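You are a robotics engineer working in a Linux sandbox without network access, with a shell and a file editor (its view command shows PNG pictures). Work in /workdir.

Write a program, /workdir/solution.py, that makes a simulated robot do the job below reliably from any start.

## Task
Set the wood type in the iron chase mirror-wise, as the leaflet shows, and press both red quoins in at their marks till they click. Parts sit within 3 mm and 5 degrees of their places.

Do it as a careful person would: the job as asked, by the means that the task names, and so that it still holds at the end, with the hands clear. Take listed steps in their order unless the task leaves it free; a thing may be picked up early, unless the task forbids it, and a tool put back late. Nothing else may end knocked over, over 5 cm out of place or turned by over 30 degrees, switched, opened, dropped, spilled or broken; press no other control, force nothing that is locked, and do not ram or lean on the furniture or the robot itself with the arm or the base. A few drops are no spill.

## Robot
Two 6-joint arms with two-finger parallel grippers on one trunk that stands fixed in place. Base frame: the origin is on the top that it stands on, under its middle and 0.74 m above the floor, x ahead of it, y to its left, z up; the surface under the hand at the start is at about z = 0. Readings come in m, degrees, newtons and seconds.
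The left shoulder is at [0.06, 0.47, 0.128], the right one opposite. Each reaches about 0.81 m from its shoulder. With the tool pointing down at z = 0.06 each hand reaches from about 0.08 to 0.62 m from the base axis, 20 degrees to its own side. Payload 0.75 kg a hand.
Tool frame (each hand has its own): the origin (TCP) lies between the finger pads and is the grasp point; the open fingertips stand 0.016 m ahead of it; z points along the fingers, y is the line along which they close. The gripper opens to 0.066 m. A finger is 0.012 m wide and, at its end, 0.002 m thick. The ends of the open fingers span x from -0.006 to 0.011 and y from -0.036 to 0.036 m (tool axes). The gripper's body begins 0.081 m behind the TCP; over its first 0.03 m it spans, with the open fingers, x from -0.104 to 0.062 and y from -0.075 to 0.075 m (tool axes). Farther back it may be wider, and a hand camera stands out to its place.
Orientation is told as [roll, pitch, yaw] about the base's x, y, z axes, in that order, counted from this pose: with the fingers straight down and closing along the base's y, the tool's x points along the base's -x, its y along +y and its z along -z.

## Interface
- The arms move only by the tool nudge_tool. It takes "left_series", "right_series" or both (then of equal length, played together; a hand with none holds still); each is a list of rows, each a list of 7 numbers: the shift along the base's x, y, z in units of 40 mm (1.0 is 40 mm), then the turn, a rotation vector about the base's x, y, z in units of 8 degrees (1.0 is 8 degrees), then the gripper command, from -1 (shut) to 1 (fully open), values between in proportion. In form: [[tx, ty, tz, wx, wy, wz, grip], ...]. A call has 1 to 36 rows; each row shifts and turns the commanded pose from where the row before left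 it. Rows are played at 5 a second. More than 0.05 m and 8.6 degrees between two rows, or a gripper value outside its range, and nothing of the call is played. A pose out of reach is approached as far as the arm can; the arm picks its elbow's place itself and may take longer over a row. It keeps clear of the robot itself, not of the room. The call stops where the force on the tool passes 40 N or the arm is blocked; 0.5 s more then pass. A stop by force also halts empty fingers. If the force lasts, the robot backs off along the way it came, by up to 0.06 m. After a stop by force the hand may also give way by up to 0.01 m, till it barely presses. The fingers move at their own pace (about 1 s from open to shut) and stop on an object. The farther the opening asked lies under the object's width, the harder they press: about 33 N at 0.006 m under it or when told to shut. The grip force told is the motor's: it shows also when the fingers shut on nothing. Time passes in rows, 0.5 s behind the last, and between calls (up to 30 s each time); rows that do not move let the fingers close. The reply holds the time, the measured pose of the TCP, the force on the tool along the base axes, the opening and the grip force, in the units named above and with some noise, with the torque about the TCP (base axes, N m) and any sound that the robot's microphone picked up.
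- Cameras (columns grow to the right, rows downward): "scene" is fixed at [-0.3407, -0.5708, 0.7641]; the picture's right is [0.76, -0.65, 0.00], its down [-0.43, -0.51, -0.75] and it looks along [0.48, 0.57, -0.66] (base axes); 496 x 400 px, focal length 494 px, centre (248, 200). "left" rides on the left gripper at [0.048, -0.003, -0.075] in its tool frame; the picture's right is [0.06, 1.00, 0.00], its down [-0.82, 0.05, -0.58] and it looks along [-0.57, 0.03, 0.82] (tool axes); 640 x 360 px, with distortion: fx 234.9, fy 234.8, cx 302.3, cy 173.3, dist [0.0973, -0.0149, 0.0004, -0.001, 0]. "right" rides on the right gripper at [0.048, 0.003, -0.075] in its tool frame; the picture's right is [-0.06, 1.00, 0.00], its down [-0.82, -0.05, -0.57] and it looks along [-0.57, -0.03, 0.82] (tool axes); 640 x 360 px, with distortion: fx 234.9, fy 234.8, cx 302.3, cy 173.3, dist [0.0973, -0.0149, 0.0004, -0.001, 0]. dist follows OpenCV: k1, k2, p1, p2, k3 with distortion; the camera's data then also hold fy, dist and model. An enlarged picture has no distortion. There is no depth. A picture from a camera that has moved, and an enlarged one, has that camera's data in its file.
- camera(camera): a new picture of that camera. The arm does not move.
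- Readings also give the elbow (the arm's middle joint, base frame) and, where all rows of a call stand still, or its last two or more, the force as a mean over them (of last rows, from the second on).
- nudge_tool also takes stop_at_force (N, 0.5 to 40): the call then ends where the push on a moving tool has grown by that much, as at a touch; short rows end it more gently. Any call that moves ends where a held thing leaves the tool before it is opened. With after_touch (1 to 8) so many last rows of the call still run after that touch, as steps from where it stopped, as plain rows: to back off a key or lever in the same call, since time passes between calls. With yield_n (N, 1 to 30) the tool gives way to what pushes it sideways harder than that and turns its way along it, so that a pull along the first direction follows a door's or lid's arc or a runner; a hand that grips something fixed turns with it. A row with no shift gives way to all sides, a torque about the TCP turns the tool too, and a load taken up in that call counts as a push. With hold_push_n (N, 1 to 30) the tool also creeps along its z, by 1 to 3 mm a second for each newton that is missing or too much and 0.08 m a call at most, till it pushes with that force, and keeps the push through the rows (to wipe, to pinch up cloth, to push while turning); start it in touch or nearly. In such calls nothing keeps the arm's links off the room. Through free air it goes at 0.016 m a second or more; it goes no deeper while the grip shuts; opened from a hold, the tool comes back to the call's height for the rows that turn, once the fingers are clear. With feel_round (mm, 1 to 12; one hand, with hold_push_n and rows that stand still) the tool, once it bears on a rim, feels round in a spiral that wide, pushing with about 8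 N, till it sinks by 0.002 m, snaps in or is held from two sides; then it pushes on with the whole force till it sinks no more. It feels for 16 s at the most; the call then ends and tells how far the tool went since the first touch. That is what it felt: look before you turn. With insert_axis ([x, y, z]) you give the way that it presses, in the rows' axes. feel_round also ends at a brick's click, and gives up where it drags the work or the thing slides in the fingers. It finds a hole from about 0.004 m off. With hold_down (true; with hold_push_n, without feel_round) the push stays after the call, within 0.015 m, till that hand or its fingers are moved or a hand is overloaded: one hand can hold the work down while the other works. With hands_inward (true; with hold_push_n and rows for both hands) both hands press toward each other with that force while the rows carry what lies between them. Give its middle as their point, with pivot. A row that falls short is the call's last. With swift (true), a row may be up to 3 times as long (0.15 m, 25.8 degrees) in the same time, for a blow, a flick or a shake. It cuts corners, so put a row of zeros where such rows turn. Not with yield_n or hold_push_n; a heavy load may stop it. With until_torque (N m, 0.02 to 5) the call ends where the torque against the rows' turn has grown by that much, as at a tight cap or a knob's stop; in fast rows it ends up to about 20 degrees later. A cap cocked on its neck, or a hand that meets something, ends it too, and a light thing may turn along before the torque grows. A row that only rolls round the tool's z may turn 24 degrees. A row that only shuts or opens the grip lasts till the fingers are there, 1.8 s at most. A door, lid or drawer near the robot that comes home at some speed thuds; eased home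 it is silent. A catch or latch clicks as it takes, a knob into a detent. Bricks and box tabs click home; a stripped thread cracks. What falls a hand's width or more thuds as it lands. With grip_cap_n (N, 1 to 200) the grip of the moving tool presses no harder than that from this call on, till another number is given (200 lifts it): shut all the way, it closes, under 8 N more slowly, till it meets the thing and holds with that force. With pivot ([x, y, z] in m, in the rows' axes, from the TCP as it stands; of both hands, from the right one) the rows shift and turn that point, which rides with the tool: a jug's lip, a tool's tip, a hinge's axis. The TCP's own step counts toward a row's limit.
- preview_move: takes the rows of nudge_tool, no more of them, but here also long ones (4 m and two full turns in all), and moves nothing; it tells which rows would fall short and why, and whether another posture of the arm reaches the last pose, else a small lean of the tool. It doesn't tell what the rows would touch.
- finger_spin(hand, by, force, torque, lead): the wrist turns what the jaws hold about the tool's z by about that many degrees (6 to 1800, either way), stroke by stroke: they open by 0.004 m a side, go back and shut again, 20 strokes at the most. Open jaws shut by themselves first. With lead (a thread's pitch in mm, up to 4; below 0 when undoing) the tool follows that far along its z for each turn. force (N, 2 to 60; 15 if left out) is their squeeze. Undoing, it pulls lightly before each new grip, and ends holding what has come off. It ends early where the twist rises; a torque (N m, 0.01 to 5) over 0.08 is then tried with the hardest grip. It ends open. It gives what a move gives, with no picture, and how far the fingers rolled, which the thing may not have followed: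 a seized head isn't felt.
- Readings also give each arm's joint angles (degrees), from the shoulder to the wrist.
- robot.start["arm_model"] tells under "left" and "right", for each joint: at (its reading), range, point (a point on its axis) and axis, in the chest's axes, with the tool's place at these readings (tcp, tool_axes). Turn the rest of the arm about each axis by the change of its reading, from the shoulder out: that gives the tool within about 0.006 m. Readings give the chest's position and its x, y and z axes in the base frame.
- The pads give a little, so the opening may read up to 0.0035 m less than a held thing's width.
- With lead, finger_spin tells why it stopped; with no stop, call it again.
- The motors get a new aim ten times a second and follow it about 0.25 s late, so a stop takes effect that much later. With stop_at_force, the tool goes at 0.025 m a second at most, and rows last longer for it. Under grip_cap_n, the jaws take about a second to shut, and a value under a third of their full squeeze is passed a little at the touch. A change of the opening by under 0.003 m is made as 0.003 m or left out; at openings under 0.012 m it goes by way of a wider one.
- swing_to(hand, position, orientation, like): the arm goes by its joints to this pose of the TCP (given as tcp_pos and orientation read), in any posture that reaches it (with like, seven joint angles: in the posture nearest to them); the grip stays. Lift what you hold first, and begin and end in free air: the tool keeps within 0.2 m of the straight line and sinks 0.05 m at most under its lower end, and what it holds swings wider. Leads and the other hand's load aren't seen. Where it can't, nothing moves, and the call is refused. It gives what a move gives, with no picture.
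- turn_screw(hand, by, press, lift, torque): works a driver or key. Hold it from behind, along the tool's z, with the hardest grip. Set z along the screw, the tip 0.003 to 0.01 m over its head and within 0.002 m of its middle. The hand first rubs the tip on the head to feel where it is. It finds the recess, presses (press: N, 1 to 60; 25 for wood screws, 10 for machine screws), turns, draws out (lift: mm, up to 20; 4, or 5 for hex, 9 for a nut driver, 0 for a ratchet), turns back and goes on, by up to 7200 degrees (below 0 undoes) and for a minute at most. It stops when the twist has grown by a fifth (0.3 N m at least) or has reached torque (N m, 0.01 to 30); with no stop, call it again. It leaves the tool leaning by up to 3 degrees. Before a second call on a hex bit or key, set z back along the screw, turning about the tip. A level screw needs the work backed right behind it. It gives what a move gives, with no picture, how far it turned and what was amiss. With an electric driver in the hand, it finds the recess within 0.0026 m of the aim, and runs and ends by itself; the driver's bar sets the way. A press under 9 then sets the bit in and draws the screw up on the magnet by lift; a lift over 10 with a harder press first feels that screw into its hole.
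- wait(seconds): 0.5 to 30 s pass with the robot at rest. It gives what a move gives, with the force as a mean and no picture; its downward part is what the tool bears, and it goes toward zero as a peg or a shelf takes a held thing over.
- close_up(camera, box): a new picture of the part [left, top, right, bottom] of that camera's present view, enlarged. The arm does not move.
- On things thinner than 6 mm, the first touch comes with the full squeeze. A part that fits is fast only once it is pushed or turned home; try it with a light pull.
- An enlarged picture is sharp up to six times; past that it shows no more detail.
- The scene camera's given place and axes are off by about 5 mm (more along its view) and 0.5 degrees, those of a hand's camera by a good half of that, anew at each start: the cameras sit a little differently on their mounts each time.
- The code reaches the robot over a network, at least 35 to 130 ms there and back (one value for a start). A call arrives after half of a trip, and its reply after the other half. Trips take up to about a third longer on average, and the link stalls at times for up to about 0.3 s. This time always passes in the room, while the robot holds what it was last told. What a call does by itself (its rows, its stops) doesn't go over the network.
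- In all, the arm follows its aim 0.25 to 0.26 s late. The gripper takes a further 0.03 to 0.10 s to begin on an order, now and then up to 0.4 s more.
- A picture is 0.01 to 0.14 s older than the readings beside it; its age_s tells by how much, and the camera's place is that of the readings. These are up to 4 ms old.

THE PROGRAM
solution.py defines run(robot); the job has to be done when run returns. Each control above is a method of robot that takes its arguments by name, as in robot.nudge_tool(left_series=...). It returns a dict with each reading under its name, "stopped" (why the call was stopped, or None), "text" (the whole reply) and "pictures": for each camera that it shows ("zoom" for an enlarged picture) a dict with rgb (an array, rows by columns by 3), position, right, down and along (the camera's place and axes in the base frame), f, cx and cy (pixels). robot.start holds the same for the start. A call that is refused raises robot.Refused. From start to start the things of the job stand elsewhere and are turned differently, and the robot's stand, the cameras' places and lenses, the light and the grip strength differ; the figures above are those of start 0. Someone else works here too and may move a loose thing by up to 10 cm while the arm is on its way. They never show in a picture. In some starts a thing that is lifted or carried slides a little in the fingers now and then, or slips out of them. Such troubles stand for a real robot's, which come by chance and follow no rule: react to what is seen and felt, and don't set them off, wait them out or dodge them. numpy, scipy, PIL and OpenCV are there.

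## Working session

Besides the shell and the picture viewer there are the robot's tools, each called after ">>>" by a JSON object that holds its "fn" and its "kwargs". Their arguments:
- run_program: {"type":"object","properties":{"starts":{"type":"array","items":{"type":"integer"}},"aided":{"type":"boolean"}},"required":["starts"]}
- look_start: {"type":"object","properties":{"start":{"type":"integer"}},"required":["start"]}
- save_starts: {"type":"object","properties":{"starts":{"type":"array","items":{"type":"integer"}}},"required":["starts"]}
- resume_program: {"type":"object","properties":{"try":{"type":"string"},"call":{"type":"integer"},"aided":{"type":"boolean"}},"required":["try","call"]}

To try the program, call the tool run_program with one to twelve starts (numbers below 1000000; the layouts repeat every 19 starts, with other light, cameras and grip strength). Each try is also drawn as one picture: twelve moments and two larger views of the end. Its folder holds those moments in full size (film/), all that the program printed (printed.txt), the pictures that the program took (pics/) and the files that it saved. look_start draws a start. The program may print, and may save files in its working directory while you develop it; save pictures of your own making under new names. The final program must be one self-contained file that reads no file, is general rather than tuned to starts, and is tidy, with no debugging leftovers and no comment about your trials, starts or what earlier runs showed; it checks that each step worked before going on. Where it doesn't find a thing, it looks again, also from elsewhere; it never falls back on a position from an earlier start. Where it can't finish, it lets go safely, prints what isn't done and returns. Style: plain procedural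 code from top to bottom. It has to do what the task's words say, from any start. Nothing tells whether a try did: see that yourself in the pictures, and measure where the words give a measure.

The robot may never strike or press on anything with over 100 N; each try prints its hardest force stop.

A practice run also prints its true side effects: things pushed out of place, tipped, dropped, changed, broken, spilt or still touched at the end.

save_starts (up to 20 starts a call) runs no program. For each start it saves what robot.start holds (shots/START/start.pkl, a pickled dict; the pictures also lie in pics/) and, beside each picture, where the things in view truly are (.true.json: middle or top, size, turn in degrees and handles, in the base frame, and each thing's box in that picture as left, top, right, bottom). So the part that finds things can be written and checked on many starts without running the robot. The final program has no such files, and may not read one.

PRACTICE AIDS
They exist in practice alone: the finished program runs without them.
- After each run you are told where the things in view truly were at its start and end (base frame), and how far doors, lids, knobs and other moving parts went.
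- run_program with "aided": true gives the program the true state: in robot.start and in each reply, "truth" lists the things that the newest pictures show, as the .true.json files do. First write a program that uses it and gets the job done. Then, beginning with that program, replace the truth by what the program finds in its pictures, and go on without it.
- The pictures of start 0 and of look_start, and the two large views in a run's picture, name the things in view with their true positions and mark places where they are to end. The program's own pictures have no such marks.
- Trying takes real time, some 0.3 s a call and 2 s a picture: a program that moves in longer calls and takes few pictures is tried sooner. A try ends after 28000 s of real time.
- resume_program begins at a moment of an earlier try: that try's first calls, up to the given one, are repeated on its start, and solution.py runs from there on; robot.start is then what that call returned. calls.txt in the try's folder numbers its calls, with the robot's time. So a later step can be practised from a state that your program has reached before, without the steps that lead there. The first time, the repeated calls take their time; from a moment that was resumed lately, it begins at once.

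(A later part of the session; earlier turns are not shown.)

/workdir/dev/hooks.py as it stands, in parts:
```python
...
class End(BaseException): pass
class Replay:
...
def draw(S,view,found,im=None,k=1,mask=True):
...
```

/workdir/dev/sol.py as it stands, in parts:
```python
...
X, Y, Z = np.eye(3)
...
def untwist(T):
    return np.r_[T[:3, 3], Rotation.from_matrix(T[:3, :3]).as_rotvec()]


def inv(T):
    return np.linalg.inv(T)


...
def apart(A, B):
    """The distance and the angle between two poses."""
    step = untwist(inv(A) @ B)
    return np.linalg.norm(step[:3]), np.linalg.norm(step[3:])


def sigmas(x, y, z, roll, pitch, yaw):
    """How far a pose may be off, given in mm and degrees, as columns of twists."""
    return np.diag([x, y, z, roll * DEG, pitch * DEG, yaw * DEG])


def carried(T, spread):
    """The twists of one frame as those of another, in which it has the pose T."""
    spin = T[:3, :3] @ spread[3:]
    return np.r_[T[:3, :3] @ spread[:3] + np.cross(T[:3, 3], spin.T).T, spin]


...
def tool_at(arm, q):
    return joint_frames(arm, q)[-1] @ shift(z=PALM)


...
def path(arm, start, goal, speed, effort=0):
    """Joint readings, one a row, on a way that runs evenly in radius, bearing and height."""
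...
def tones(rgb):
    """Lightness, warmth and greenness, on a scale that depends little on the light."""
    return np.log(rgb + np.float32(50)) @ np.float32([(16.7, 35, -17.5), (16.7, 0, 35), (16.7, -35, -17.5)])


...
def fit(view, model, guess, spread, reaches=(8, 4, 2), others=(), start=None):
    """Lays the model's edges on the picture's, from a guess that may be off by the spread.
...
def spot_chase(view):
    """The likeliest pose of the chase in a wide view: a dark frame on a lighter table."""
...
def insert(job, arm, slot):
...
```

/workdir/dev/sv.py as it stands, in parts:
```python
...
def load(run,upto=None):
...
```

```bash
cd /workdir && cat src/e_parts.py
```

```text
# ---------------------------------------------------------------- the parts

# Each letter's block width, then the loops of its raised face as seen from above, in tenths of a mm.
LETTERS = {
    '&': (35.7, '94 181 48 199 18 201 -12 199 -42 192 -60 184 -80 169 -98 139 -101 119 -100 99 -94 80 -78 55 '
                '-33 19 -62 -31 -87 -4 -118 19 -164 -29 -143 -46 -125 -63 -102 -100 -159 -197 -47 -198 -33 -177 '
                '-13 -189 15 -199 40 -202 70 -201 99 -194 134 -173 158 -136 165 -87 162 -57 150 -24 136 -3 117 14 '
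                '91 31 122 89 128 118 121 152 110 169',
          '53 -34 62 -61 64 -96 61 -121 55 -134 38 -143 23 -144 5 -134 -2 -123',
          '10 145 22 138 23 127 16 103 0 75 -12 91 -16 106 -16 121 -12 136 0 145'),
    'E': (22.4, '98 200 98 -200 -98 -200 -98 -123 2 -123 2 -31 -88 -31 -88 46 2 46 2 122 -93 122 -93 200'),
    'I': (13.8, '55 200 55 -200 -55 -200 -55 200'),
    'K': (33.5, '153 200 153 -200 37 -200 37 -13 -28 -200 -153 -200 -74 18 -140 200 -20 200 37 43 37 200'),
    'N': (32.4, '-148 201 -30 201 -30 10 23 201 148 201 148 -201 30 -201 30 -3 -28 -201 -148 -201'),
    'O': (30.9, '0 201 -42 199 -71 191 -99 178 -114 166 -127 150 -138 122 -141 87 -141 -87 -138 -122 -127 -150 '
                '-114 -166 -99 -178 -71 -191 -42 -199 0 -201 42 -199 71 -191 99 -178 114 -166 127 -150 138 -122 '
                '141 -87 141 87 138 122 127 150 114 166 99 178 71 191 42 199',
          '0 128 14 125 22 117 26 105 26 -105 22 -117 14 -125 0 -128 -14 -125 -22 -117 -26 -105 -26 105 -22 117 '
          '-14 125'),
    'P': (27.9, '125 201 125 -201 23 -201 23 -42 -35 -42 -60 -37 -83 -28 -102 -12 -116 14 -124 48 -126 83 -121 123 '
                '-113 147 -101 169 -82 185 -59 195 -20 201',
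          '23 127 23 31 -3 33 -16 40 -20 49 -23 74 -21 104 -15 118 -8 124'),
    'R': (29.5, '134 201 134 -201 23 -201 23 -18 -1 -20 -11 -23 -18 -37 -18 -201 -125 -201 -125 -38 -121 -23 '
                '-110 -5 -91 9 -110 24 -120 35 -128 53 -133 93 -130 123 -125 148 -117 166 -108 178 -91 190 -63 199 '
                '-38 201',
          '23 126 23 53 -9 54 -17 59 -24 73 -25 98 -21 118 -12 126'),
    'S': (26.3, '20 201 -15 200 -40 197 -76 181 -88 171 -101 150 -110 126 -114 84 -17 84 -17 113 -8 125 1 128 11 127 '
                '20 123 25 114 23 99 13 83 -68 16 -93 -9 -109 -34 -116 -58 -118 -83 -114 -118 -102 -156 -75 -185 '
                '-52 -195 -33 -200 17 -200 52 -194 75 -184 100 -160 112 -133 116 -113 117 -50 23 -50 22 -106 18 -120 '
                '10 -126 -5 -128 -14 -125 -23 -108 -22 -88 -13 -59 8 -37 85 26 108 58 116 87 116 117 104 155 95 167 '
                '77 184 45 197'),
    'T': (24.8, '-110 201 110 201 110 124 50 124 50 -201 -50 -201 -50 124 -110 124')}
BEVEL, TYPE_LENGTH, SHOULDER, TYPE_HEIGHT = 0.6, 42.0, 20.0, 23.0


def new_kind(name, colour, size, solids, marks, half_turns, bevel=BEVEL):
    """A kind of part; it looks the same after a half turn about each of the given axes."""
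    half = np.array(size) / 2
    middle = shift(z=half[2])
    outline = rect(-half[0], half[0], -half[1], half[1])
    return new_model(solids, marks, bevel, colour == 'grey', name=name, colour=colour, size=np.array(size),
                     long=size[0] > 60, middle=middle, box=prism(outline, 0, size[2])[0],
                     corners=np.array([(x, y, z) for x, y in outline for z in (0, size[2])]),
                     turns=[np.eye(4)] + [middle @ turn(axis * np.pi) @ inv(middle) for axis in half_turns])


def plain_kind(name, colour, width, length, height):
    solid, edges = prism(rect(-width / 2, width / 2, -length / 2, length / 2), 0, height)
    return new_kind(name, colour, (width, length, height), [solid], marks_on(np.concatenate(edges), 1), (Z, X, Y),
                    0.28 if colour == 'grey' else BEVEL)


def letter_kind(letter):
    width, *loops = LETTERS[letter]
    loops = [np.array(loop.split(), float).reshape(-1, 2) / 10 for loop in loops]
    face = np.concatenate([prism(loop, 0, TYPE_HEIGHT + BEVEL)[1][0] for loop in loops])
    face[:, 2] = Z
    hull = cv2.approxPolyDP(cv2.convexHull(loops[0].astype(np.float32)), 0.3, True)[:, 0]
    body = plain_kind(letter, 'wood', width, TYPE_LENGTH, SHOULDER)
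    return new_kind('letter ' + letter, 'wood', (width, TYPE_LENGTH, TYPE_HEIGHT),
                    body.solids + [prism(hull, SHOULDER, TYPE_HEIGHT)[0]], np.r_[body.marks, marks_on(face, 1)],
                    [Z] * (letter in 'IO'))


def quoin_kind():
    profile = [(-6.4, 0), (6.4, 0), (8, 6), (8, 21), (7, 22), (-7, 22), (-8, 21), (-8, 6)]
    solid, edges = prism(profile, -22, 22, turn(X * np.pi / 2))
    return new_kind('quoin', 'red', (16, 44, 22), [solid], marks_on(np.concatenate(edges), 1), [Z], 0)


TYPE = {letter: letter_kind(letter) for letter in LETTERS}
WIDE, NARROW = (plain_kind(name + ' spacer', 'grey', width, TYPE_LENGTH, 16)
                for name, width in (('wide', 25.5), ('narrow', 16.3)))
THIN, THICK = (plain_kind(name + ' reglet', 'wood', 171.8, width, 16)
               for name, width in (('thin', 8.4), ('thick', 12.6)))
QUOIN = quoin_kind()
KINDS = [*TYPE.values(), WIDE, NARROW, THIN, THICK, QUOIN]

# The rows of the forme from left to right, as the leaflet shows them from above.
FIRST_ROW = [TYPE['&'], WIDE, *(TYPE[letter] for letter in 'STOP')]
SECOND_ROW = [NARROW, *(TYPE[letter] for letter in 'STNIRP')]


def middle_of(kind, pose):
    return (pose @ kind.middle)[:3, 3]


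def grounded(kind, pose, level=0):
    """The pose moved up or down till the part touches this level."""
    return shift(z=level - apply(pose, kind.corners)[:, 2].min()) @ pose


def ways_to_lie(kind, tumbled):
    """The part standing on the origin: upright, and on those other faces that come into question."""
    turns = [0 * Y] + [Y * np.pi / 2] * (tumbled or kind is QUOIN)
    if tumbled:
        turns += [X * np.pi / 2] + [Y * np.pi] * (len(kind.turns) < 4)
        turns += [-Y * np.pi / 2, -X * np.pi / 2] * (len(kind.turns) < 2)
    return [grounded(kind, turn(vector) @ inv(kind.middle)) for vector in turns]


def looseness(kind, pose, level, height, tilt, yaw):
    """How far a part's pose may be off, told in the base's axes about the part's middle."""
    return carried(inv(pose) @ shift(*middle_of(kind, pose)), sigmas(level, level, height, tilt, tilt, yaw))


def fit_part(view, kind, guess, spread, others=(), reach=3.0):
    """Fits a part, seeking its edges up to reach (mm) from where they are guessed."""
    scale = view.focal[0] / np.linalg.norm(middle_of(kind, guess) - view.camera[:3, 3])
    found = fit(view, kind, guess, spread, np.geomspace(max(4, reach * scale), max(2, 0.6 * scale), 4).round(), others)
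    found.kind = kind
    return found


# ---------------------------------------------------------------- what else stands on the table

def column(radius, low, high, T):
    angles = np.arange(8) * np.pi / 4
    return prism(np.c_[np.cos(angles), np.sin(angles)] * radius * 1.05, low, high, T)[0]


def leaflet_model():
    sheet = turn(Y * 30 * DEG) @ turn(-Y * np.pi / 2) @ turn(-Z * np.pi / 2)
    edges = np.concatenate([prism(outline, -1, 0, sheet)[1][0] for outline in (
        rect(-210, 210, 0, 297), [(-196, 26), (-83, 13), (-74, 87), (-185, 99)],
        [(-61, 38), (54, 26), (61, 100), (-53, 112)], rect(73, 196, 22, 106))])
    tent = prism([(0, 0), (297, 0), (148, 257)], -222, 222, turn(X * np.pi / 2))[0]
    return new_model([], marks_on(edges, 4), tent=tent)


LEAFLET = leaflet_model()
TRUNK = [column(43, 0, 50, np.eye(4)), column(24, 0, 500, shift(z=24) @ turn(-Y * 14 * DEG))] + [
    column(radius, 0, height, shift(60, y)) for y in (470, -470) for radius, height in ((96, 22), (62, 170))]


def grown(solids, margin):
    return [solid + (0, 0, 0, margin) for solid in solids]


def find_leaflet(job):
    """Seeks the leaflet behind the chase; where the views do not agree on it, all that ground is kept clear."""
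    def support(pose):
        return sum(merit(fit(view, LEAFLET, pose, sigmas(3, 3, 1.5, 0.3, 0.5, 0.7), (6, 4, 2))) for view in views)

    guess = upright(job.chase[0, 3] + 240, job.chase[1, 3] / 2, 0, 0)
    views = sorted(job.views, key=lambda view: -len(visible_marks(view, LEAFLET, guess)))[:10]
    best = max((search(view, LEAFLET, guess, sigmas(16, 50, 1.5, 0.2, 0.5, 6), 8).pose for view in views), key=support)
    job.leaflet = (moved(best, LEAFLET.tent) if support(best) > 100
                   else prism(rect(-10, 300, -300, 300), 0, 260, guess)[0])


def solids_of(parts):
    return [moved(part.pose, part.kind.box) for part in parts]


def part_points(kind):
    x, y = (np.linspace(-size / 2, size / 2, int(size / 12) + 2) for size in kind.size[:2])
    return np.stack(np.meshgrid(x, y, (0, kind.size[2])), -1).reshape(-1, 3)


def overlap(part, other):
    """Whether two parts would take up the same room."""
    return any((apply(inv(b.pose) @ a.pose, a.kind.middle[:3, 3] + (part_points(a.kind) - a.kind.middle[:3, 3])
                      * (1 - 6 / a.kind.size)) @ b.kind.box[:, :3].T < b.kind.box[:, 3]).all(1).any()
               for a, b in ((part, other), (other, part)))


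def fixtures(job):
    return TRUNK + [job.leaflet] + [moved(job.chase, solid) for solid in CHASE.solids]


# ---------------------------------------------------------------- finding the parts

PLANE = 12          # the height at which pictures are laid flat, above what the parts lie on


def bare(view, points, solids):
    """Which of these points the view shows with none of the solids before or behind them."""
    eye = view.camera[:3, 3]
    return ~hidden(eye + (points - eye) * (eye[2] / (eye[2] - points[:, 2:])), eye, solids)


def patches(view, known, level):
    """What a view shows on this level that is neither bare ground nor one of the known solids."""
    eye = view.camera[:3, 3]
    box = (max(eye[0] - 260, -34), min(eye[0] + 260, 620), max(eye[1] - 260, -620), min(eye[1] + 260, 620))
    image, seen = from_above(view, box, level + PLANE, 1)
    if seen.sum() < 5000:
        return []
    inner = cv2.erode(seen.astype(np.uint8), np.ones((9, 9))) > 0
    image = np.log(image + 8)
    image -= np.median(image[seen], axis=0)
    light = image.mean(2)
    warmth = image[..., 0] - image[..., 2]
    ground = cv2.medianBlur(np.clip(np.where(seen, light, 0) * 100 + 128, 0, 255).astype(np.uint8), 71) / 100 - 1.28
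    masks = {'warm': seen & (warmth > 0.26) & (light > -1.7),
             'grey': cv2.erode(np.uint8(seen & (abs(warmth) < 0.13) & (light > ground + 0.12)), np.ones((7, 7))) > 0}
    result = []
    for colour, mask in masks.items():
        points = np.c_[box[0] + columns, box[2] + rows, np.full(len(rows), level + PLANE)]
        free = bare(view, points, known)
        mask[rows[~free], columns[~free]] = False
        count, labels = cv2.connectedComponents(cv2.dilate(mask.astype(np.uint8), np.ones((9, 9))))
        for label in range(1, count):
            own = free & (labels[rows, columns] == label)
            if own.sum() < 60 or np.ptp(points[own], axis=0).max() > (100 if colour == 'grey' else 260):
                continue
            red, green, blue = image[rows[own], columns[own]].mean(0)
            cut = (~inner[labels == label]).mean()
            result.append(Record(view=view, points=points[own], size=own.sum(),
                                 colour=colour if colour == 'grey' else 'red' if red + blue > 2 * green + 0.35 else 'wood',
                                 rank=np.hypot(*(points[own].mean(0) - eye)[:2]) + 150 * (cut > 0) + 400 * cut
                                 + 1000 * (colour == 'grey')))
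    return result


def match(view, kinds, points, level, fallen, others):
    """Fits of those kinds and poses of a part, lying on this level, that suit the picture round the given points.

    The fallen kind may lie on any of its faces.
    """
    eye, middle = view.camera[:3, 3], np.round(points.mean(0))
    spots = cv2.convexHull(np.round((points - middle)[:, :2] / 2).clip(-99, 99).astype(np.int32) + 100)
    spots = 2 * (np.argwhere(cv2.fillConvexPoly(np.zeros((200, 200), np.uint8), spots, 1))[:, ::-1] - 100)
    size = abs(spots).max() + 110
    image, seen = from_above(view, (middle[0] - size, middle[0] + size, middle[1] - size, middle[1] + size),
                             level + PLANE, 1)
    maps = np.where(seen, edge_maps(image, 2.5) - 0.4, 0)
    guesses = []
    for kind in kinds:
        sparse = Record(**{**vars(kind), 'marks': kind.marks[::3]})
        for rest in ways_to_lie(kind, kind is fallen):
            tries = []
            for yaw in np.arange(0, 2 * np.pi, 6 / kind.size.max()):
                T = upright(middle[0], middle[1], level, yaw) @ rest
                marks = visible_marks(view, sparse, T)
                ends = apply(T, np.stack([marks[:, 0], marks[:, 0] + marks[:, 1]])) - eye
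                flat = (eye + ends * (level + PLANE - eye[2]) / ends[..., 2:] - middle)[..., :2]
                u, v = (np.round(flat[0]).astype(int) + spots[:, None] + size).clip(0, 2 * size - 1).transpose(2, 0, 1)
                scores = maps[direction_index((flat[1] - flat[0])[:, ::-1] * (1, -1)), v, u].sum(1)
                tries.append((scores.max(), yaw, shift(*spots[scores.argmax()]) @ T))
            _, yaw, _ = best = max(tries, key=lambda one: one[0])
            reverse = max((one for one in tries if np.cos(one[1] - yaw) < 0), key=lambda one: one[0])
            guesses += [(score, kind, T) for score, _, T in (best, reverse)]
    guesses.sort(key=lambda guess: -guess[0])
    return sorted((fit_part(view, kind, T, looseness(kind, T, 2.5, 2, 0.5, 4), others)
                   for rank, (_, kind, T) in enumerate(guesses) if rank < 10 or kind is fallen), key=merit)


def convincing(view, found):
    """Whether a fit lies on enough edges and, for a spacer, on a light grey face."""
    if found.share < 0.55 or found.hits < 1.2 * found.kind.size[:2].sum():
        return False
    if found.kind.colour != 'grey':
        return True
    middle = middle_of(found.kind, found.pose)
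    face, table = (np.log(np.median(image[seen], axis=0) + 8) if seen.any() else np.zeros(3) for image, seen in (
        from_above(view, (middle[0] - half, middle[0] + half, middle[1] - half, middle[1] + half),
                   apply(found.pose, found.kind.corners)[:, 2].max(), half / 12) for half in (6, 60)))
    return (face - table).mean() > 0.05 and np.ptp(face - table) < 0.13


def recognise(job, views, points, kinds, level, fallen):
    """The part that best explains what several views show at one spot, or None."""
    others = solids_of(job.parts)
    best, rivals = Record(merit=0), {}
    for guess in [found for view in views[:2] for found in match(view, kinds, points, level, fallen, others)[-4:]]:
        kind, pose = guess.kind, grounded(guess.kind, guess.pose, level)
        fits = [fit_part(view, kind, pose, looseness(kind, pose, 2.5, 1.5, 0.5, 2), others, 4) for view in views]
        total = sum(map(merit, fits))
        rivals[kind.name] = max(total, rivals.get(kind.name, total))
        good = [found for view, found in zip(views, fits) if convincing(view, found)]
        if good and total > best.merit:
            part = Record(kind=kind, pose=grounded(kind, good[0].pose, level), sure=False, barred=False, slot=None,
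                          merit=total, rivals=rivals)
            best = best if any(overlap(part, other) for other in job.parts) else part
    return best if best.merit > 0 else None


def find_parts(job, views, fallen=None, level=0):
    """Adds the parts, not yet known, that these views show on the table; or a fallen one on the chase's floor."""
    known = [moved(job.chase, solid) for solid in SURROUNDS] if level else grown(fixtures(job), 9)
    waiting = sorted((patch for view in views for patch in patches(view, known, level)
                      if not level or patch.colour == fallen.colour), key=lambda patch: patch.rank)
    while True:
        for patch in waiting:
            patch.points = patch.points[bare(patch.view, patch.points, grown(solids_of(job.parts), 7))]
        waiting = [patch for patch in waiting if len(patch.points) >= max(60, 0.25 * patch.size)]
        if not waiting:
            return
        first = waiting[0]
        alike = [first] + [patch for patch in waiting[1:] if patch.colour == first.colour
                           and np.linalg.norm(patch.points - first.points.mean(0), axis=1).min() < 14][:2]
        points = np.concatenate([patch.points for patch in alike])
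        long = np.ptp(points, axis=0).max() > 60
        kinds = [kind for kind in KINDS if kind.colour == first.colour and (long or not kind.long)]
        part = recognise(job, [patch.view for patch in alike], points, [fallen] if level else kinds, level, fallen)
        if part:
            job.parts.append(part)
        else:
            for patch in alike[:2]:
                patch.points = patch.points[:0]
```

```bash
cd /workdir && cat > dev/r3.py <<'EOF'
import sys;sys.path.insert(0,'/workdir/dev')
import hooks,numpy as np,types,cv2
import sol as S
run=sys.argv[1]
R=hooks.Replay(run)
s0=S.search;C=[]
def search(view,model,guess,spread,*a,**k):
    f=s0(view,model,guess,spread,*a,**k)
    if model is S.CHASE and R.n>78: C.append((R.n,view,f.pose,view.camera.copy(),spread))
    if R.n>=111: raise hooks.End()
    return f
S.search=search
try: S.run(R)
except hooks.End as e: pass
for amount,sg in ((0,1),(0.7,1.2),(1.2,1.2),(2,1.2),(1,1.8)):
    out=[];d=[]
    for n,view,pose,cam,spread in C:
        v=types.SimpleNamespace(**vars(view));v.camera=cam
        f=v.rgb.astype(np.float32);v.tones=S.tones(np.clip(f+amount*(f-cv2.GaussianBlur(f,(0,0),sg)),0,255))
        r=S.fit(v,S.CHASE,pose,S.sigmas(3,3,3,.7,.7,.7));out.append(r.share);d.append(S.untwist(S.inv(pose)@r.pose)[:3])
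    print(amount,sg,np.round(out,2),np.round(np.mean(d[8:],0),2))
EOF
python3 dev/r3.py 029_start1043 & python3 dev/r3.py 029_start1034 > /tmp/o2; wait; cat /tmp/o2
```

```text
0 1 [0.86 0.67 0.67 0.77 0.74 0.81 0.73 0.84 0.64 0.5  0.59 0.54 0.51 0.48 0.57 0.63] [0.01 0.01 0.02]
0.7 1.2 [0.86 0.71 0.71 0.78 0.79 0.85 0.72 0.86 0.65 0.51 0.58 0.57 0.52 0.49 0.58 0.64] [ 0.04  0.07 -0.04]
1.2 1.2 [0.87 0.72 0.72 0.79 0.81 0.87 0.76 0.87 0.65 0.52 0.58 0.58 0.52 0.52 0.59 0.65] [ 0.07  0.12 -0.09]
2 1.2 [0.88 0.73 0.72 0.83 0.83 0.89 0.8  0.88 0.66 0.55 0.6  0.61 0.53 0.55 0.61 0.67] [ 0.12  0.29 -0.16]
1 1.8 [0.87 0.72 0.71 0.8  0.79 0.86 0.77 0.87 0.66 0.52 0.58 0.59 0.52 0.51 0.6  0.66] [ 0.09  0.14 -0.1 ]
0 1 [0.69 0.62 0.56 0.58 0.55 0.69 0.54 0.74 0.64 0.56 0.5  0.58 0.49 0.58 0.54 0.65] [-0.02 -0.02  0.01]
0.7 1.2 [0.7  0.64 0.56 0.61 0.57 0.69 0.56 0.76 0.65 0.57 0.5  0.54 0.5  0.58 0.55 0.65] [ 0.1   0.04 -0.11]
1.2 1.2 [0.72 0.65 0.57 0.63 0.58 0.71 0.58 0.77 0.65 0.57 0.49 0.56 0.52 0.59 0.55 0.66] [ 0.14  0.09 -0.2 ]
2 1.2 [0.74 0.67 0.6  0.67 0.61 0.74 0.61 0.79 0.67 0.58 0.58 0.58 0.52 0.61 0.56 0.68] [ 0.22  0.19 -0.38]
1 1.8 [0.73 0.65 0.59 0.63 0.6  0.72 0.59 0.78 0.67 0.57 0.52 0.55 0.5  0.6  0.55 0.66] [ 0.14  0.1  -0.27]
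```

```bash
cd /workdir && cat > dev/r4.py <<'EOF'
import sys;sys.path.insert(0,'/workdir/dev')
import hooks,numpy as np,types,cv2
import sol as S
run=sys.argv[1]
R=hooks.Replay(run)
s0=S.search;C={}
def search(view,model,guess,spread,*a,**k):
    f=s0(view,model,guess,spread,*a,**k)
    if model is S.CHASE and R.n>78: C[R.n]=hooks.draw(S,view,f,k=4)
    if R.n>=111: raise hooks.End()
    return f
S.search=search
try: S.run(R)
except hooks.End as e: pass
cv2.imwrite('/workdir/view/a.png',np.vstack([C[105][:800,350:1950],C[107][:900,500:2100]])[:,:,::-1])
EOF
python3 dev/r4.py 029_start1043
```

```text
(no output)
```

View /workdir/view/a.png

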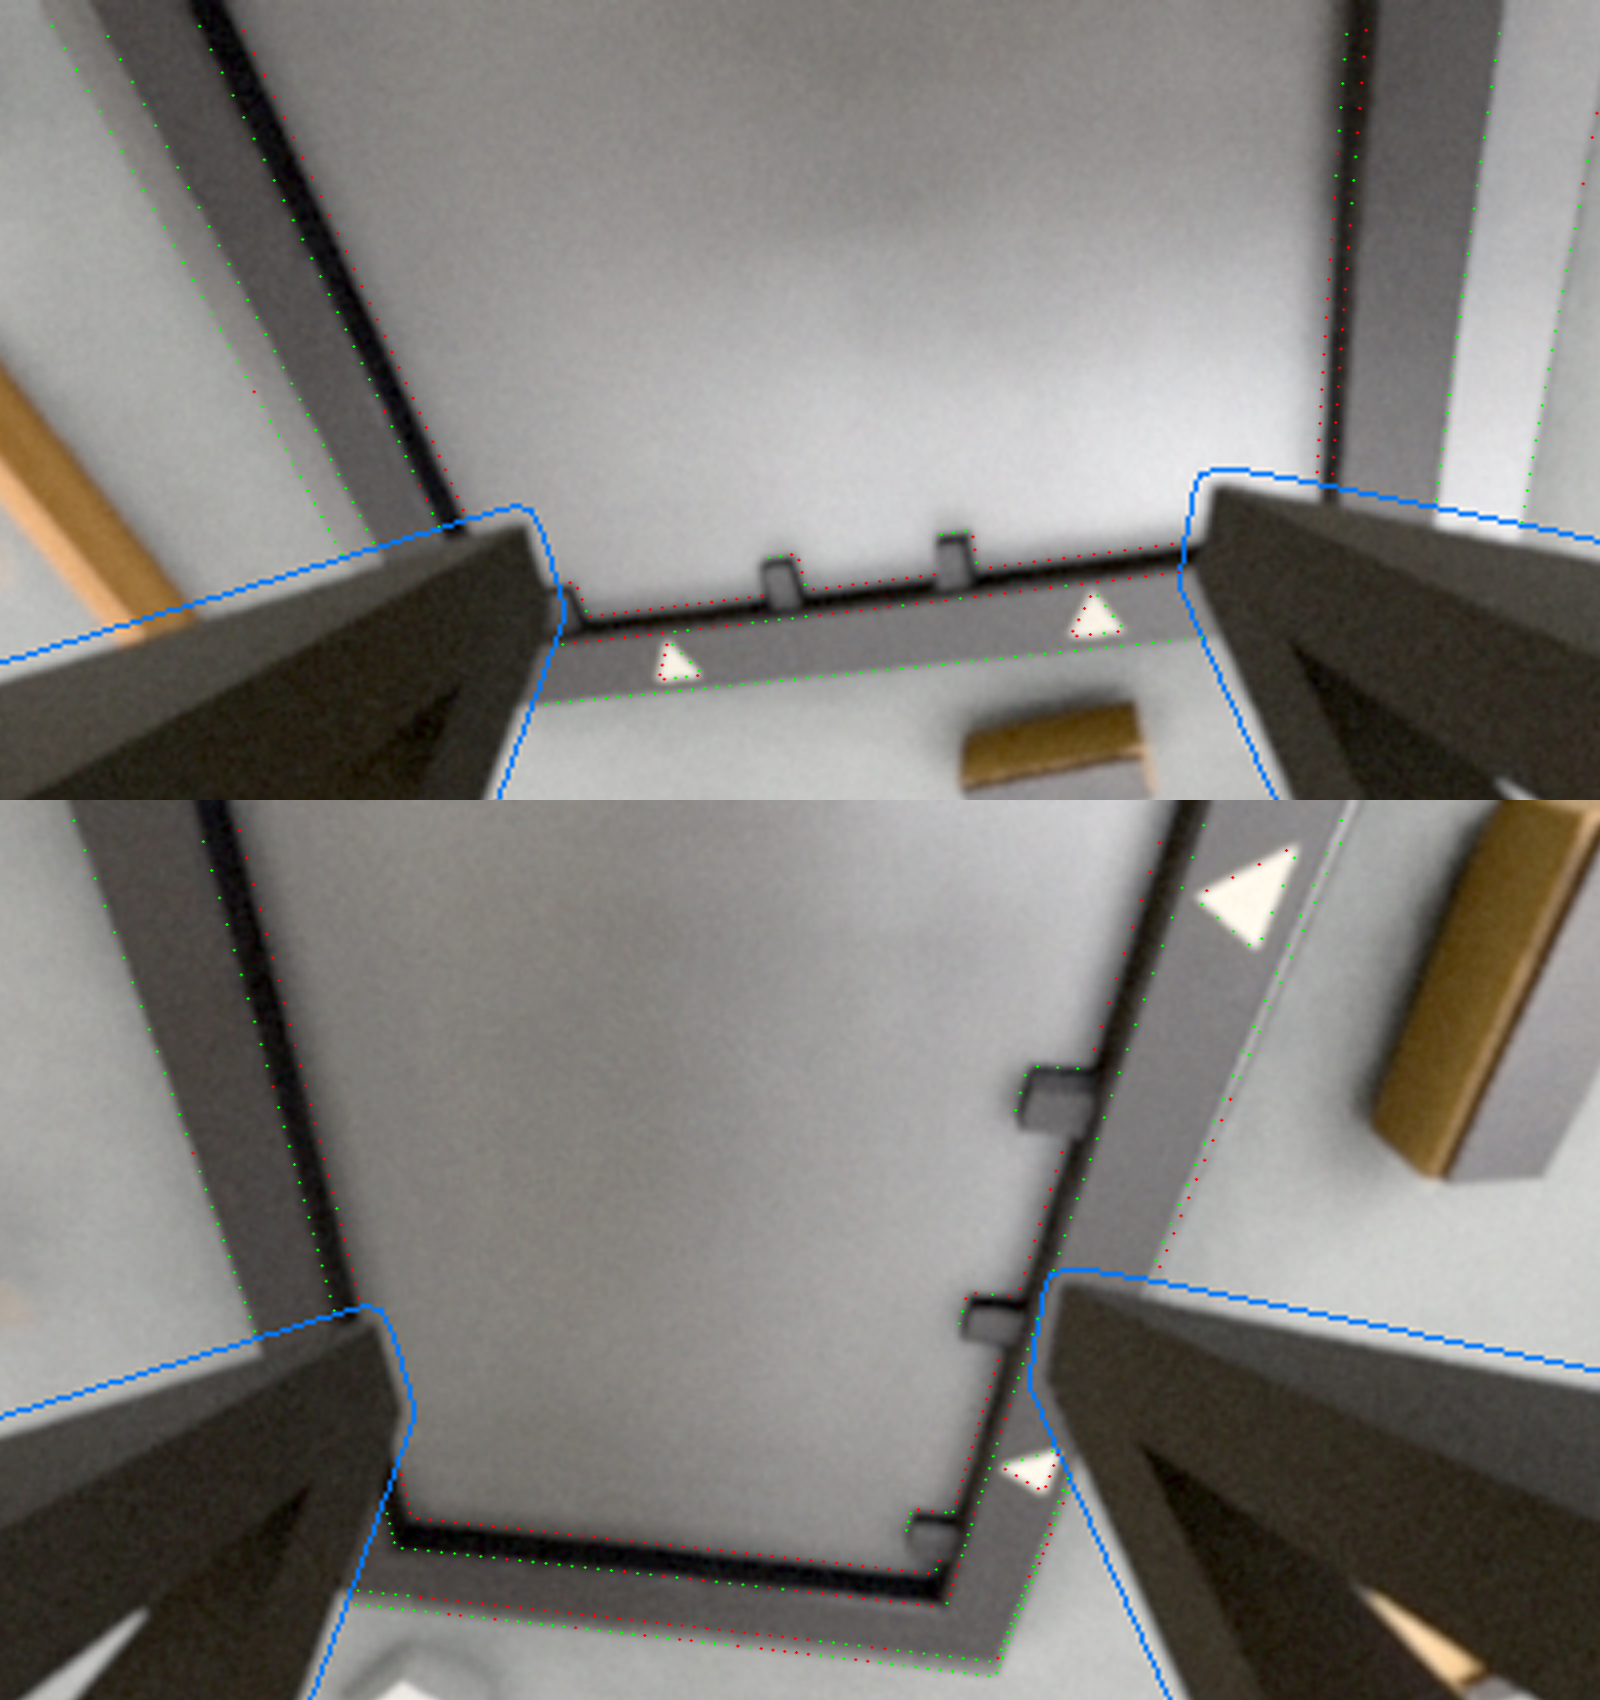

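```bash
cd /workdir && cat > dev/r5.py <<'EOF'
import sys;sys.path.insert(0,'/workdir/dev')
import hooks,numpy as np,types,cv2,pickle
import sol as S
out=[]
for run in sys.argv[2:]:
    R=hooks.Replay(run);J=[]
    def stop(job):
        J.append(job)
        raise hooks.End()
    S.find_chase=stop
    try: S.run(R)
    except hooks.End as e: pass
    if not J: print(run,'no');continue
    job=J[0]
    try: B=pickle.load(open(f'/workdir/runs/{run}/bearings.pkl','rb'))
    except Exception: continue
    spots=sorted(((*S.spot_chase(v),v) for v in job.views),key=lambda s:-s[0])
    line=[]
    for rank,(score,guess,view) in enumerate(spots[:20]):
        if score<=0: continue
        f=S.search(view,S.CHASE,guess,S.carried(S.inv(guess)@view.hand,S.sigmas(1,1,1,.25,.25,.25)*9))
        true=S.tool_at(view.arm,view.q+B['arms'][view.arm.name][1])@S.TIPS
        d,a=S.apart(B['chase'],true@S.inv(view.hand)@f.pose)
        out.append((run,rank,score,f.share,len(f.marks),f.strain,d,a/S.DEG))
        line.append('%s%.2f/%d'%('' if d<6 and a<2*S.DEG else 'X(%d)'%d,f.share,len(f.marks)))
    print(run,' '.join(line),flush=True)
pickle.dump(out,open(sys.argv[1],'wb'))
EOF
python3 dev/r5.py /tmp/a1.pkl 029_start1003 029_start1008 029_start1012 029_start1016 029_start1021 028_start106 028_start34 > /tmp/o1 & python3 dev/r5.py /tmp/a2.pkl 029_start1025 029_start1030 029_start1034 029_start1039 028_start41 028_start44 > /tmp/o2; wait; cat /tmp/o1 /tmp/o2
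```

```text
029_start1003 0.63/875 X(8)0.54/956 0.87/701 0.86/677 0.73/779 0.79/560 0.71/672 X(7)0.57/883 0.74/774 0.92/514 0.55/785 X(8)0.47/188 0.79/241 X(16)0.49/183 X(8)0.71/270 X(409)0.10/739 X(416)0.10/783 X(267)0.11/39 X(332)0.16/72 X(322)0.08/130
029_start1008 0.54/935 0.61/898 0.64/815 0.58/864 0.77/815 0.69/811 0.74/827 0.78/1001 0.72/751 0.73/811 X(5)0.57/462 X(4)0.66/479 X(3)0.49/247 X(12)0.72/311 X(24)0.42/223 0.80/216 X(191)0.12/272 X(19)0.42/61 X(143)0.02/63 X(121)0.00/0
029_start1012 0.78/917 0.85/816 0.75/823 0.72/881 0.80/816 0.72/854 0.84/697 0.68/802 0.75/662 0.63/795 0.71/626 X(4)0.74/446 0.80/495 X(34)0.41/303 0.80/198 X(416)0.17/954 X(188)0.14/127 X(90)0.19/196 X(177)0.24/190 X(46)0.20/197
029_start1016 0.81/822 0.77/769 0.69/967 0.71/838 0.79/785 X(13)0.59/816 0.69/814 0.72/930 0.70/671 0.74/533 X(4)0.71/459 0.67/618 0.56/286 X(159)0.23/732 X(62)0.14/116 X(4)0.82/156 X(221)0.19/52 X(14)0.68/62 X(64)0.61/83 X(162)0.24/436
029_start1021 0.74/815 0.68/1021 0.65/795 0.81/878 0.81/887 0.64/808 0.85/681 0.76/872 0.75/790 0.70/702 X(6)0.59/481 X(7)0.76/307 X(20)0.46/384 X(8)0.62/348 X(7)0.83/282 X(4)0.58/248 X(51)0.19/309 X(148)0.03/128 X(170)0.08/243 X(331)0.12/998
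028_start106 0.77/875 0.72/1005 0.72/805 0.78/790 0.77/815 0.68/773 0.67/836 0.75/915 0.70/697 0.71/487 0.74/379 0.72/613 0.66/307 X(154)0.18/668 X(12)0.78/149 X(1)0.64/51 X(60)0.12/170 X(166)0.22/73 X(221)0.18/23 X(347)0.30/52
028_start34 0.78/875 0.74/1009 0.78/883 X(6)0.66/707 X(6)0.66/745 X(7)0.61/569 0.56/764 0.58/639 0.70/763 0.56/750 0.72/510 0.67/189 X(28)0.38/168 X(15)0.67/247 X(8)0.67/161 X(407)0.11/745 X(413)0.11/813 X(316)0.08/124 X(232)0.00/0 X(312)0.08/224
029_start1025 0.83/894 0.81/995 0.83/815 0.71/815 0.75/891 0.70/886 0.76/762 0.69/993 0.64/797 0.70/747 X(5)0.67/566 0.75/509 X(4)0.78/375 X(6)0.79/377 X(183)0.43/344 X(6)0.71/236 X(12)0.72/231 X(153)0.12/183 X(157)0.17/133 X(303)0.17/766
029_start1030 0.81/825 0.73/893 0.75/815 X(10)0.63/824 0.73/986 0.78/977 0.78/773 0.69/733 0.78/812 X(11)0.74/523 0.67/805 X(7)0.71/493 X(4)0.66/328 0.79/335 X(35)0.60/286 X(264)0.28/564 X(242)0.11/544 X(19)0.46/231 X(288)0.41/267 X(49)0.51/53
029_start1034 0.49/985 0.51/891 0.60/815 0.54/863 X(16)0.49/828 0.69/771 X(27)0.42/885 X(18)0.39/788 X(8)0.58/815 X(21)0.69/618 0.66/783 X(4)0.46/481 X(9)0.69/302 X(13)0.39/289 X(12)0.76/256 X(58)0.39/204 X(134)0.25/123 X(121)0.22/440 X(372)0.06/592 X(137)0.29/91
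029_start1039 0.80/1015 X(12)0.63/816 0.75/846 0.55/844 0.52/815 0.78/812 0.53/937 0.79/706 0.64/801 0.54/840 X(7)0.55/576 0.68/447 0.82/325 X(8)0.74/306 X(48)0.18/364 X(14)0.50/217 X(237)0.18/465 X(215)0.25/305 X(12)0.00/0 X(132)0.18/62
028_start41 0.60/815 0.53/833 0.50/1015 0.70/867 0.72/815 0.71/961 0.54/906 0.65/779 0.66/815 0.72/772 X(7)0.49/491 X(7)0.65/519 X(8)0.77/325 X(7)0.63/282 0.68/287 X(4)0.35/337 X(9)0.67/193 X(187)0.18/503 X(142)0.24/42 X(230)0.40/316
028_start44 0.58/816 0.55/861 0.76/924 0.61/810 0.82/816 0.78/1016 0.63/772 0.64/798 X(4)0.50/733 0.82/797 0.76/610 X(7)0.54/531 X(13)0.60/297 X(7)0.76/333 X(21)0.54/172 X(47)0.65/267 X(113)0.15/258 X(30)0.50/103 X(32)0.44/88 X(206)0.00/115
```

```bash
cd /workdir && cat src/g_hand.py src/h_set.py
```

```text
# ---------------------------------------------------------------- handling

def around(kind, pose, margin):
    return apply(pose, kind.corners + margin * np.sign(kind.corners - kind.middle[:3, 3]) * (1, 1, 0.3))


def in_the_way(job, part):
    """The solids that may hide a part."""
    return solids_of(other for other in job.parts if other is not part) + [moved(job.chase, solid)
                                                                          for solid in CHASE.solids]


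def nearest_like(kind, pose, expected):
    return min((pose @ half for half in kind.turns), key=lambda T: apart(T, expected)[1])


def lose(job, part):
    """Notes that a part has gone from its place, so that it is sought round there."""
    job.parts = [other for other in job.parts if other is not part]
    job.lost.append(Record(kind=part.kind, spot=middle_of(part.kind, part.pose)))
    if part.slot:
        part.slot.part = None


def identify(job, arm, part):
    """Makes sure, from close by, what the part is and how it lies; returns its pose as this arm sees it."""
    find_parts(job, [look(arm)])
    kind, level = part.kind, apply(part.pose, part.kind.corners)[:, 2].min()
    view, others = look(arm, around(kind, part.pose, 16)), in_the_way(job, part)
    found = fit_part(view, kind, part.pose, looseness(kind, part.pose, 3, 2.5, 0.6, 3), others, 4)
    if not part.sure or found.share < 0.7:
        fallen = kind if kind is QUOIN or part.pose[2, 2] < 0.9 or part.sure else None
        kinds = [other for other in KINDS if (other.colour, other.long) == (kind.colour, kind.long)
                 and (other is kind or part.pose[2, 2] > 0.9)]
        points = middle_of(kind, part.pose) + [x * part.pose[:3, 0] * max(1, kind.size[0] / 40) + y * part.pose[:3, 1]
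                                               + z * part.pose[:3, 2] for x in (-9, 9) for y in (-9, 9) for z in (-9, 9)]
        found = max(match(view, kinds, points, level, fallen, others) + [found], key=merit)
    note('identify', part, found, view)
    if found.share < 0.55 or found.hits < min(1.2 * found.kind.size[:2].sum(), 120):
        lose(job, part)
        raise Trouble('the %s is not where it was' % kind.name)
    seen = nearest_like(found.kind, found.pose, part.pose)
    distance, angle = apart(seen @ found.kind.middle, part.pose @ kind.middle)
    part.kind, part.pose, part.sure = found.kind, grounded(found.kind, seen, level), True
    job.parts = [other for other in job.parts if other is part or other.slot or not overlap(part, other)]
    if found.kind is not kind or distance > 9 or angle > 8 * DEG:
        raise Trouble('the %s lies otherwise than thought' % found.kind.name)
    return seen


def check_grip(job, arm):
    """Measures how the held part sits between the fingers; tells whether it could be made out."""
    kind, grip = arm.load.part.kind, arm.load.grip
    if arm.width < span(kind, grip) - 4:
        raise Trouble('the %s has slipped out' % kind.name)
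    view = look(arm, None if kind.long else around(kind, arm.hand @ inv(grip), 8))
    spread = carried(grip, sigmas(1.5, 0.4, 0.15 if kind.long else 1.5, 0.6, 1.5, 0.6))
    found = fit_part(view, kind, view.hand @ inv(grip), spread, reach=2.5)
    if found.share < 0.72:
        starts = [view.hand @ shift(x, 0, z) @ turn(Y * pitch * DEG) @ inv(grip)
                  for x in (-4, 0, 4) for z in ((0,) if kind.long else (0, -4)) for pitch in range(-24, 25, 8)]
        other = max((fit_part(view, kind, T, 1.5 * spread) for T in starts), key=merit)
        found = other if merit(other) > merit(found) + 15 else found
    note('grip', arm.load.part, found, view)
    if found.share > 0.45:
        arm.load.grip = inv(found.pose) @ view.hand
    return found.share > 0.45


def take_hold(arm, part, pose, grip):
    """Closes in on a part that is seen in this pose, and shuts the jaws on it."""
    kind = part.kind
    settle(arm, pose @ grip, 1.3, 50)
    grip = inv(pose) @ arm.hand
    set_jaws(arm, 0)
    if abs(arm.width + 1 - span(kind, grip)) > 3:
        raise Trouble('the jaws have missed the %s' % kind.name)
    square = max(np.r_[np.eye(3), -np.eye(3)], key=lambda axis: axis @ grip[:3, 1])
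    grip[:3, :3] = turn(np.cross(grip[:3, 1], square))[:3, :3] @ grip[:3, :3]
    grip[:3, 3] -= square * (square @ (grip - kind.middle)[:3, 3])
    arm.load = Record(part=part, grip=grip)


def pick_up(job, part, step):
    kind, arm, grip = part.kind, step.arm, step.grip
    arm.opening = OPEN
    hover = shift(z=HOVER) @ part.pose @ grip
    lookout = shift(z=20) @ hover @ shift(x=50)
    afar = kind.long and cost_at(arm, shift(z=-30) @ lookout, OPEN, room_without(job, part)) < 30
    travel(job, arm, lookout if afar else hover)
    count = len(job.parts)
    seen = identify(job, arm, part)
    if len(job.parts) > count and hand_room(seen @ grip, step.opening, room_without(job, part)) < 1:
        raise Trouble('something has come to lie beside the %s' % kind.name)
    arm.opening = step.opening
    move(arm, shift(z=20) @ seen @ grip, 80)
    view = look(arm, None if kind.long else around(kind, seen, 7))
    found = fit_part(view, kind, seen, looseness(kind, seen, 1, 1, 0.3, 0.5), in_the_way(job, part), 2.5)
    note('second', part, found, view)
    if found.share < 0.45:
        raise Trouble('the %s is no longer below the hand' % kind.name)
    take_hold(arm, part, found.pose, grip)
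    move(arm, shift(z=HOVER) @ arm.hand, 60)
    check_grip(job, arm)


def let_go(arm, pose, gap):
    """Stops pressing, opens the jaws by this gap and rises from the part, which is left in this pose."""
    part = arm.load.part
    ease_off(arm, 1.5)
    opening = max(span(part.kind, arm.load.grip) + gap, 12.5)
    part.pose, arm.load = pose, None
    set_jaws(arm, opening)
    move(arm, shift(z=HOVER) @ arm.hand, 40)


def put_down(job, arm, rest):
    part = arm.load.part
    travel(job, arm, shift(z=HOVER) @ rest.release @ arm.load.grip)
    part.pose = arm.hand @ inv(arm.load.grip)
    find_parts(job, [look(arm)])
    if clearance(apply(rest.pose, part_points(part.kind)), room_without(job, part)).min() < 8:
        raise Trouble('the place for the %s is taken' % part.kind.name)
    check_grip(job, arm)
    hand = rest.release @ arm.load.grip
    move(arm, shift(z=6) @ hand, 60)
    move(arm, shift(z=-1.5) @ hand, 20, (0, 0, -1.5))
    let_go(arm, shift(*(arm.hand - hand)[:2, 3]) @ rest.pose, 12)


def hand_over(job, giver):
    """Passes a reglet that was lifted on its side to the other hand, which takes it by its upright faces."""
    taker = next(arm for arm in job.arms if arm is not giver)
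    part, kind = giver.load.part, giver.load.part.kind
    way = meeting(job, giver, taker)
    giver.load.grip = way.held
    travel(job, giver, way.pose @ way.held)
    check_grip(job, giver)
    part.pose = giver.hand @ inv(giver.load.grip)
    taker.opening = PASSING
    go_round(job, taker, part.pose @ way.grip @ shift(z=80))
    move(taker, part.pose @ way.grip @ shift(z=28), 60)
    view = look(taker)
    found = search(view, kind, part.pose, looseness(kind, part.pose, 4, 4, 1, 1))
    note('pass', part, found, view, inv(part.pose) @ found.pose)
    try:
        take_hold(taker, part, found.pose if found.share > 0.45 else part.pose, way.grip)
        giver.load = None
    finally:
        empty = taker if giver.load else giver
        set_jaws(empty, PASSING)
        move(empty, empty.hand @ shift(z=80), 50)


# ---------------------------------------------------------------- work in the chase

def see_chase(job, view):
    """The chase's pose as this view shows it, which takes up what error is left in the arm's readings."""
    if view.arm.load:
        view.arm.load.part.pose = view.hand @ inv(view.arm.load.grip)
    spread = carried(inv(job.chase) @ view.hand, sigmas(2.5, 2.5, 2.5, 0.6, 0.6, 0.6))
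    found = fit(view, CHASE, job.chase, spread, (12, 6, 3, 2), solids_of(job.parts))
    note('chase', None, found, view)
    return found.pose if found.share > 0.4 else job.chase


def standing(kind, place):
    """A place in the chase, set right for a part that stands flat on its floor and between its walls."""
    return upright(place[0, 3], 0 if kind.long else place[1, 3], 0, heading(place))


def measure(job, view, chase, part, guesses):
    """Finds a part standing on the chase's floor near one of these places; tells whether it is there."""
    kind = part.kind
    others = [moved(chase @ inv(job.chase), solid) for solid in in_the_way(job, part)]
    found = max((fit_part(view, kind, chase @ guess, looseness(kind, guess, 1.5, 0.4, 0.4, 1.5), others, 2)
                 for guess in guesses), key=merit)
    place = inv(chase) @ found.pose
    note('place', part, found, view, place)
    if found.share < 0.55 or place[2, 3] > 2.5 or tilt_of(place) > 3 * DEG:
        return False
    part.pose = job.chase @ standing(kind, place)
    return True


def place_of(job, part):
    return inv(job.chase) @ part.pose


def shortfall(job, slot):
    """How far the slot's part has yet to go toward the far wall."""
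    return (slot.home - place_of(job, slot.part))[0, 3]


def measure_close(job, arm, part):
    """Measures a part in the chase from right above it."""
    place = place_of(job, part)
    chase = see_chase(job, look(arm))
    view = look(arm, None if part.kind.long else around(part.kind, chase @ place, 10))
    return (measure(job, view, chase, part, [shift(x) @ place for x in (0, -3, 3)])
            or measure(job, view, chase, part, [shift(x, y) @ place @ turn(Z * yaw * DEG * 42 / part.kind.size.max())
                                                for x in (-8, -4, 0, 4) for y in (-6, -2, 2) for yaw in (-10, 0, 10)]))


def inspect(job, slots):
    """Measures where the parts of these slots lie, from above and if need be from close by."""
    if not slots:
        return
    x = np.mean([slot.home[0, 3] for slot in slots])
    room = room_without(job, None)
    hands = [job.chase @ shift(x, 0, 125) @ turn(X * lean * DEG) @ turn(Z * np.pi) for lean in (0, 12, -12)]
    _, arm, hand = min(((cost_at(arm, shift(z=-HOVER) @ hand, OPEN, room) + 0.1 * k, arm, hand)
                        for arm in job.arms for k, hand in enumerate(hands)), key=lambda way: way[0])
    arm.opening = OPEN
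    travel(job, arm, hand)
    view = look(arm, apply(job.chase, [(x - 65, -112, WALL), (x - 65, 112, WALL), (x + 65, 0, WALL)]))
    chase = see_chase(job, view)
    for slot in slots:
        part = slot.part
        guesses = [shift(x) @ place_of(job, part) for x in np.arange(shortfall(job, slot), -slot.short - 9, -3)]
        if not measure(job, view, chase, part, guesses):
            _, arm, grip, _ = endings_for(job, part.kind, place_of(job, part))[0]
            arm.opening = OPEN
            travel(job, arm, shift(z=HOVER) @ part.pose @ grip)
            if not measure_close(job, arm, part):
                lose(job, part)


def way_in(job, slot):
    """The pose in which a slot's part is set down, and how far to the right of it it first comes down."""
    def corners(slots):
        return np.concatenate([apply(place_of(job, other.part), other.kind.corners) for other in slots if other.part])

    start, gap = grounded(slot.kind, shift(x=-slot.short) @ slot.home @ turn(X * slot.rock)), slot.gap
    if slot.kind is THIN:
        start[0, 3] = corners(slot.after)[:, 0].min() - slot.short - THIN.size[1] / 2
    elif slot.after:
        gap += np.clip(apply(start, slot.kind.corners)[:, 1].max() - corners(slot.after)[:, 1].min(), 0, 12)
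    return start, gap


def press_part(arm, chase, pose, force):
    """Brings the held part to a pose in the chase and presses; gives the pose that it has got to."""
    move(arm, chase @ pose @ arm.load.grip, 20, chase[:3, :3] @ force)
    return inv(chase) @ arm.hand @ inv(arm.load.grip)


def set_down(job, arm, slot):
    """Brings the held part down on the chase's floor, against what lies to its left."""
    start, gap = way_in(job, slot)
    left = apply(start, slot.kind.corners)[:, 1].max()
    tilted = shift(y=left) @ turn(-X * slot.tilt) @ shift(y=-left) @ start
    low, weight = shift(0, -gap, slot.low) @ tilted, 2 * bool(slot.tilt)
    for back in (2.5, 4.5, 0.5) if slot.kind is QUOIN else (0, 0, 0):
        travel(job, arm, job.chase @ shift(-back, -gap, 35) @ tilted @ arm.load.grip)
        if not check_grip(job, arm):
            raise Trouble('the %s cannot be made out in the hand' % slot.kind.name)
        chase = see_chase(job, look(arm))
        settle(arm, chase @ shift(-back, -gap, 19 if slot.tilt else 24) @ tilted @ arm.load.grip)
        if slot.tilt:
            press_part(arm, chase, shift(-back, 0, 9 if slot.kind is QUOIN else 6) @ low, (0, 0, 0))
            trace('near', inv(chase @ tilted) @ arm.hand @ inv(arm.load.grip))
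            place = press_part(arm, chase, low, (slot.lean, 0, -weight))
        else:
            settle(arm, chase @ low @ arm.load.grip, 1.2, 40)
            place = inv(chase) @ arm.hand @ inv(arm.load.grip)
        trace('low', inv(tilted) @ place)
        aside = 0.5
        for force in (4.5, 7, 10) if (place - low)[2, 3] < 6 else ():
            for pose in [shift(z=slot.low) @ tilted] * (force < 5) + [start]:
                down = 3 if pose is start else weight
                place = press_part(arm, chase, shift(y=aside) @ pose, (slot.lean, force, -down))
                aside = np.clip(place[1, 3] - pose[1, 3], -3, 7)
                trace('down' if pose is start else 'left', inv(start) @ place)
            if place[2, 3] < 4.5:
                return chase
        move(arm, arm.hand, 30, (0, 0, 0))
        move(arm, shift(z=30) @ arm.hand, 30)
    raise Trouble('the %s does not go down into its place' % slot.kind.name)


def press_home(arm):
    """Presses the held quoin down, harder and harder, till it clicks."""
    for force in (7, 11, 15, 19, 23, 26, 29, 32):
        before = len(arm.sounds)
        move(arm, arm.hand, 20, -force * Z)
        trace('press %d' % force, inv(job_chase(arm)) @ arm.hand @ inv(arm.load.grip), arm)
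        if 'snap' in arm.sounds[before:]:
            return
    raise Trouble('the quoin does not click')


def insert(job, arm, slot):
    part = arm.load.part
    chase = set_down(job, arm, slot)
    place = standing(part.kind, inv(chase) @ arm.hand @ inv(arm.load.grip))
    if part.kind is QUOIN:
        press_home(arm)
        place = nearest_like(QUOIN, slot.home, place)
    before = len(arm.sounds)
    let_go(arm, job.chase @ place, 4)
    set_jaws(arm, OPEN)
    if 'pop' in arm.sounds[before:]:
        raise Trouble('the quoin has come loose again')
    if part.kind is not QUOIN and not measure_close(job, arm, part):
        lose(job, part)
        raise Trouble('the %s is not where it was set down' % part.kind.name)
    slot.part, part.slot = part, slot


def push_home(job, slots):
    """Pushes parts toward the far wall with the tips of the shut fingers, leaning so that they lie flat on them."""
    fingers = [turn(-Y * 24 * DEG) @ shift(x=-2) @ turn(Z * yaw) for yaw in (np.pi / 2, -np.pi / 2)]
    outside = stacked(grown([job.leaflet], 15) + grown(TRUNK, 25))
    forme = np.concatenate([apply(place_of(job, part), part_points(part.kind)) for part in job.parts if part.slot])
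    lanes = [np.clip(place_of(job, slot.part)[1, 3], 13 - BREADTH, BREADTH - 13) for slot in slots]
    behind = [shift(forme[abs(forme[:, 1] - y) < 10, 0].min() - 5, y) for y in lanes]
    _, arm, tips = min(((sum(cost_at(arm, job.chase @ spot @ tips, 0, outside) for spot in behind), arm, tips)
                        for arm in job.arms for tips in fingers), key=lambda way: way[0])
    arm.opening = OPEN
    travel(job, arm, job.chase @ shift(z=50) @ behind[len(slots) // 2] @ tips)
    chase = see_chase(job, look(arm))
    set_jaws(arm, 0)
    for slot, spot in zip(slots, behind):
        first, last = (12.5, 8.5) if slot.kind is THICK else (6, 5.5)
        home = shift(slot.home[0, 3] - slot.kind.size[1] / 2, spot[1, 3], last)
        move(arm, chase @ shift(z=30) @ spot @ tips, 60)
        settle(arm, chase @ shift(z=first) @ spot @ tips, 2, 40)
        move(arm, chase @ home @ tips, 20, chase[:3, 0] * 5.5)
        trace('push ' + slot.kind.name, inv(home) @ inv(chase) @ arm.hand @ inv(tips))
        move(arm, shift(*chase[:3, :3] @ (-5, 0, 1)) @ arm.hand, 30, (0, 0, 0))
        trace('back', inv(home) @ inv(chase) @ arm.hand @ inv(tips))
        move(arm, shift(*chase[:3, :3] @ (-6, 0, 22)) @ arm.hand, 50)
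    move(arm, shift(z=30) @ arm.hand, 60)
```

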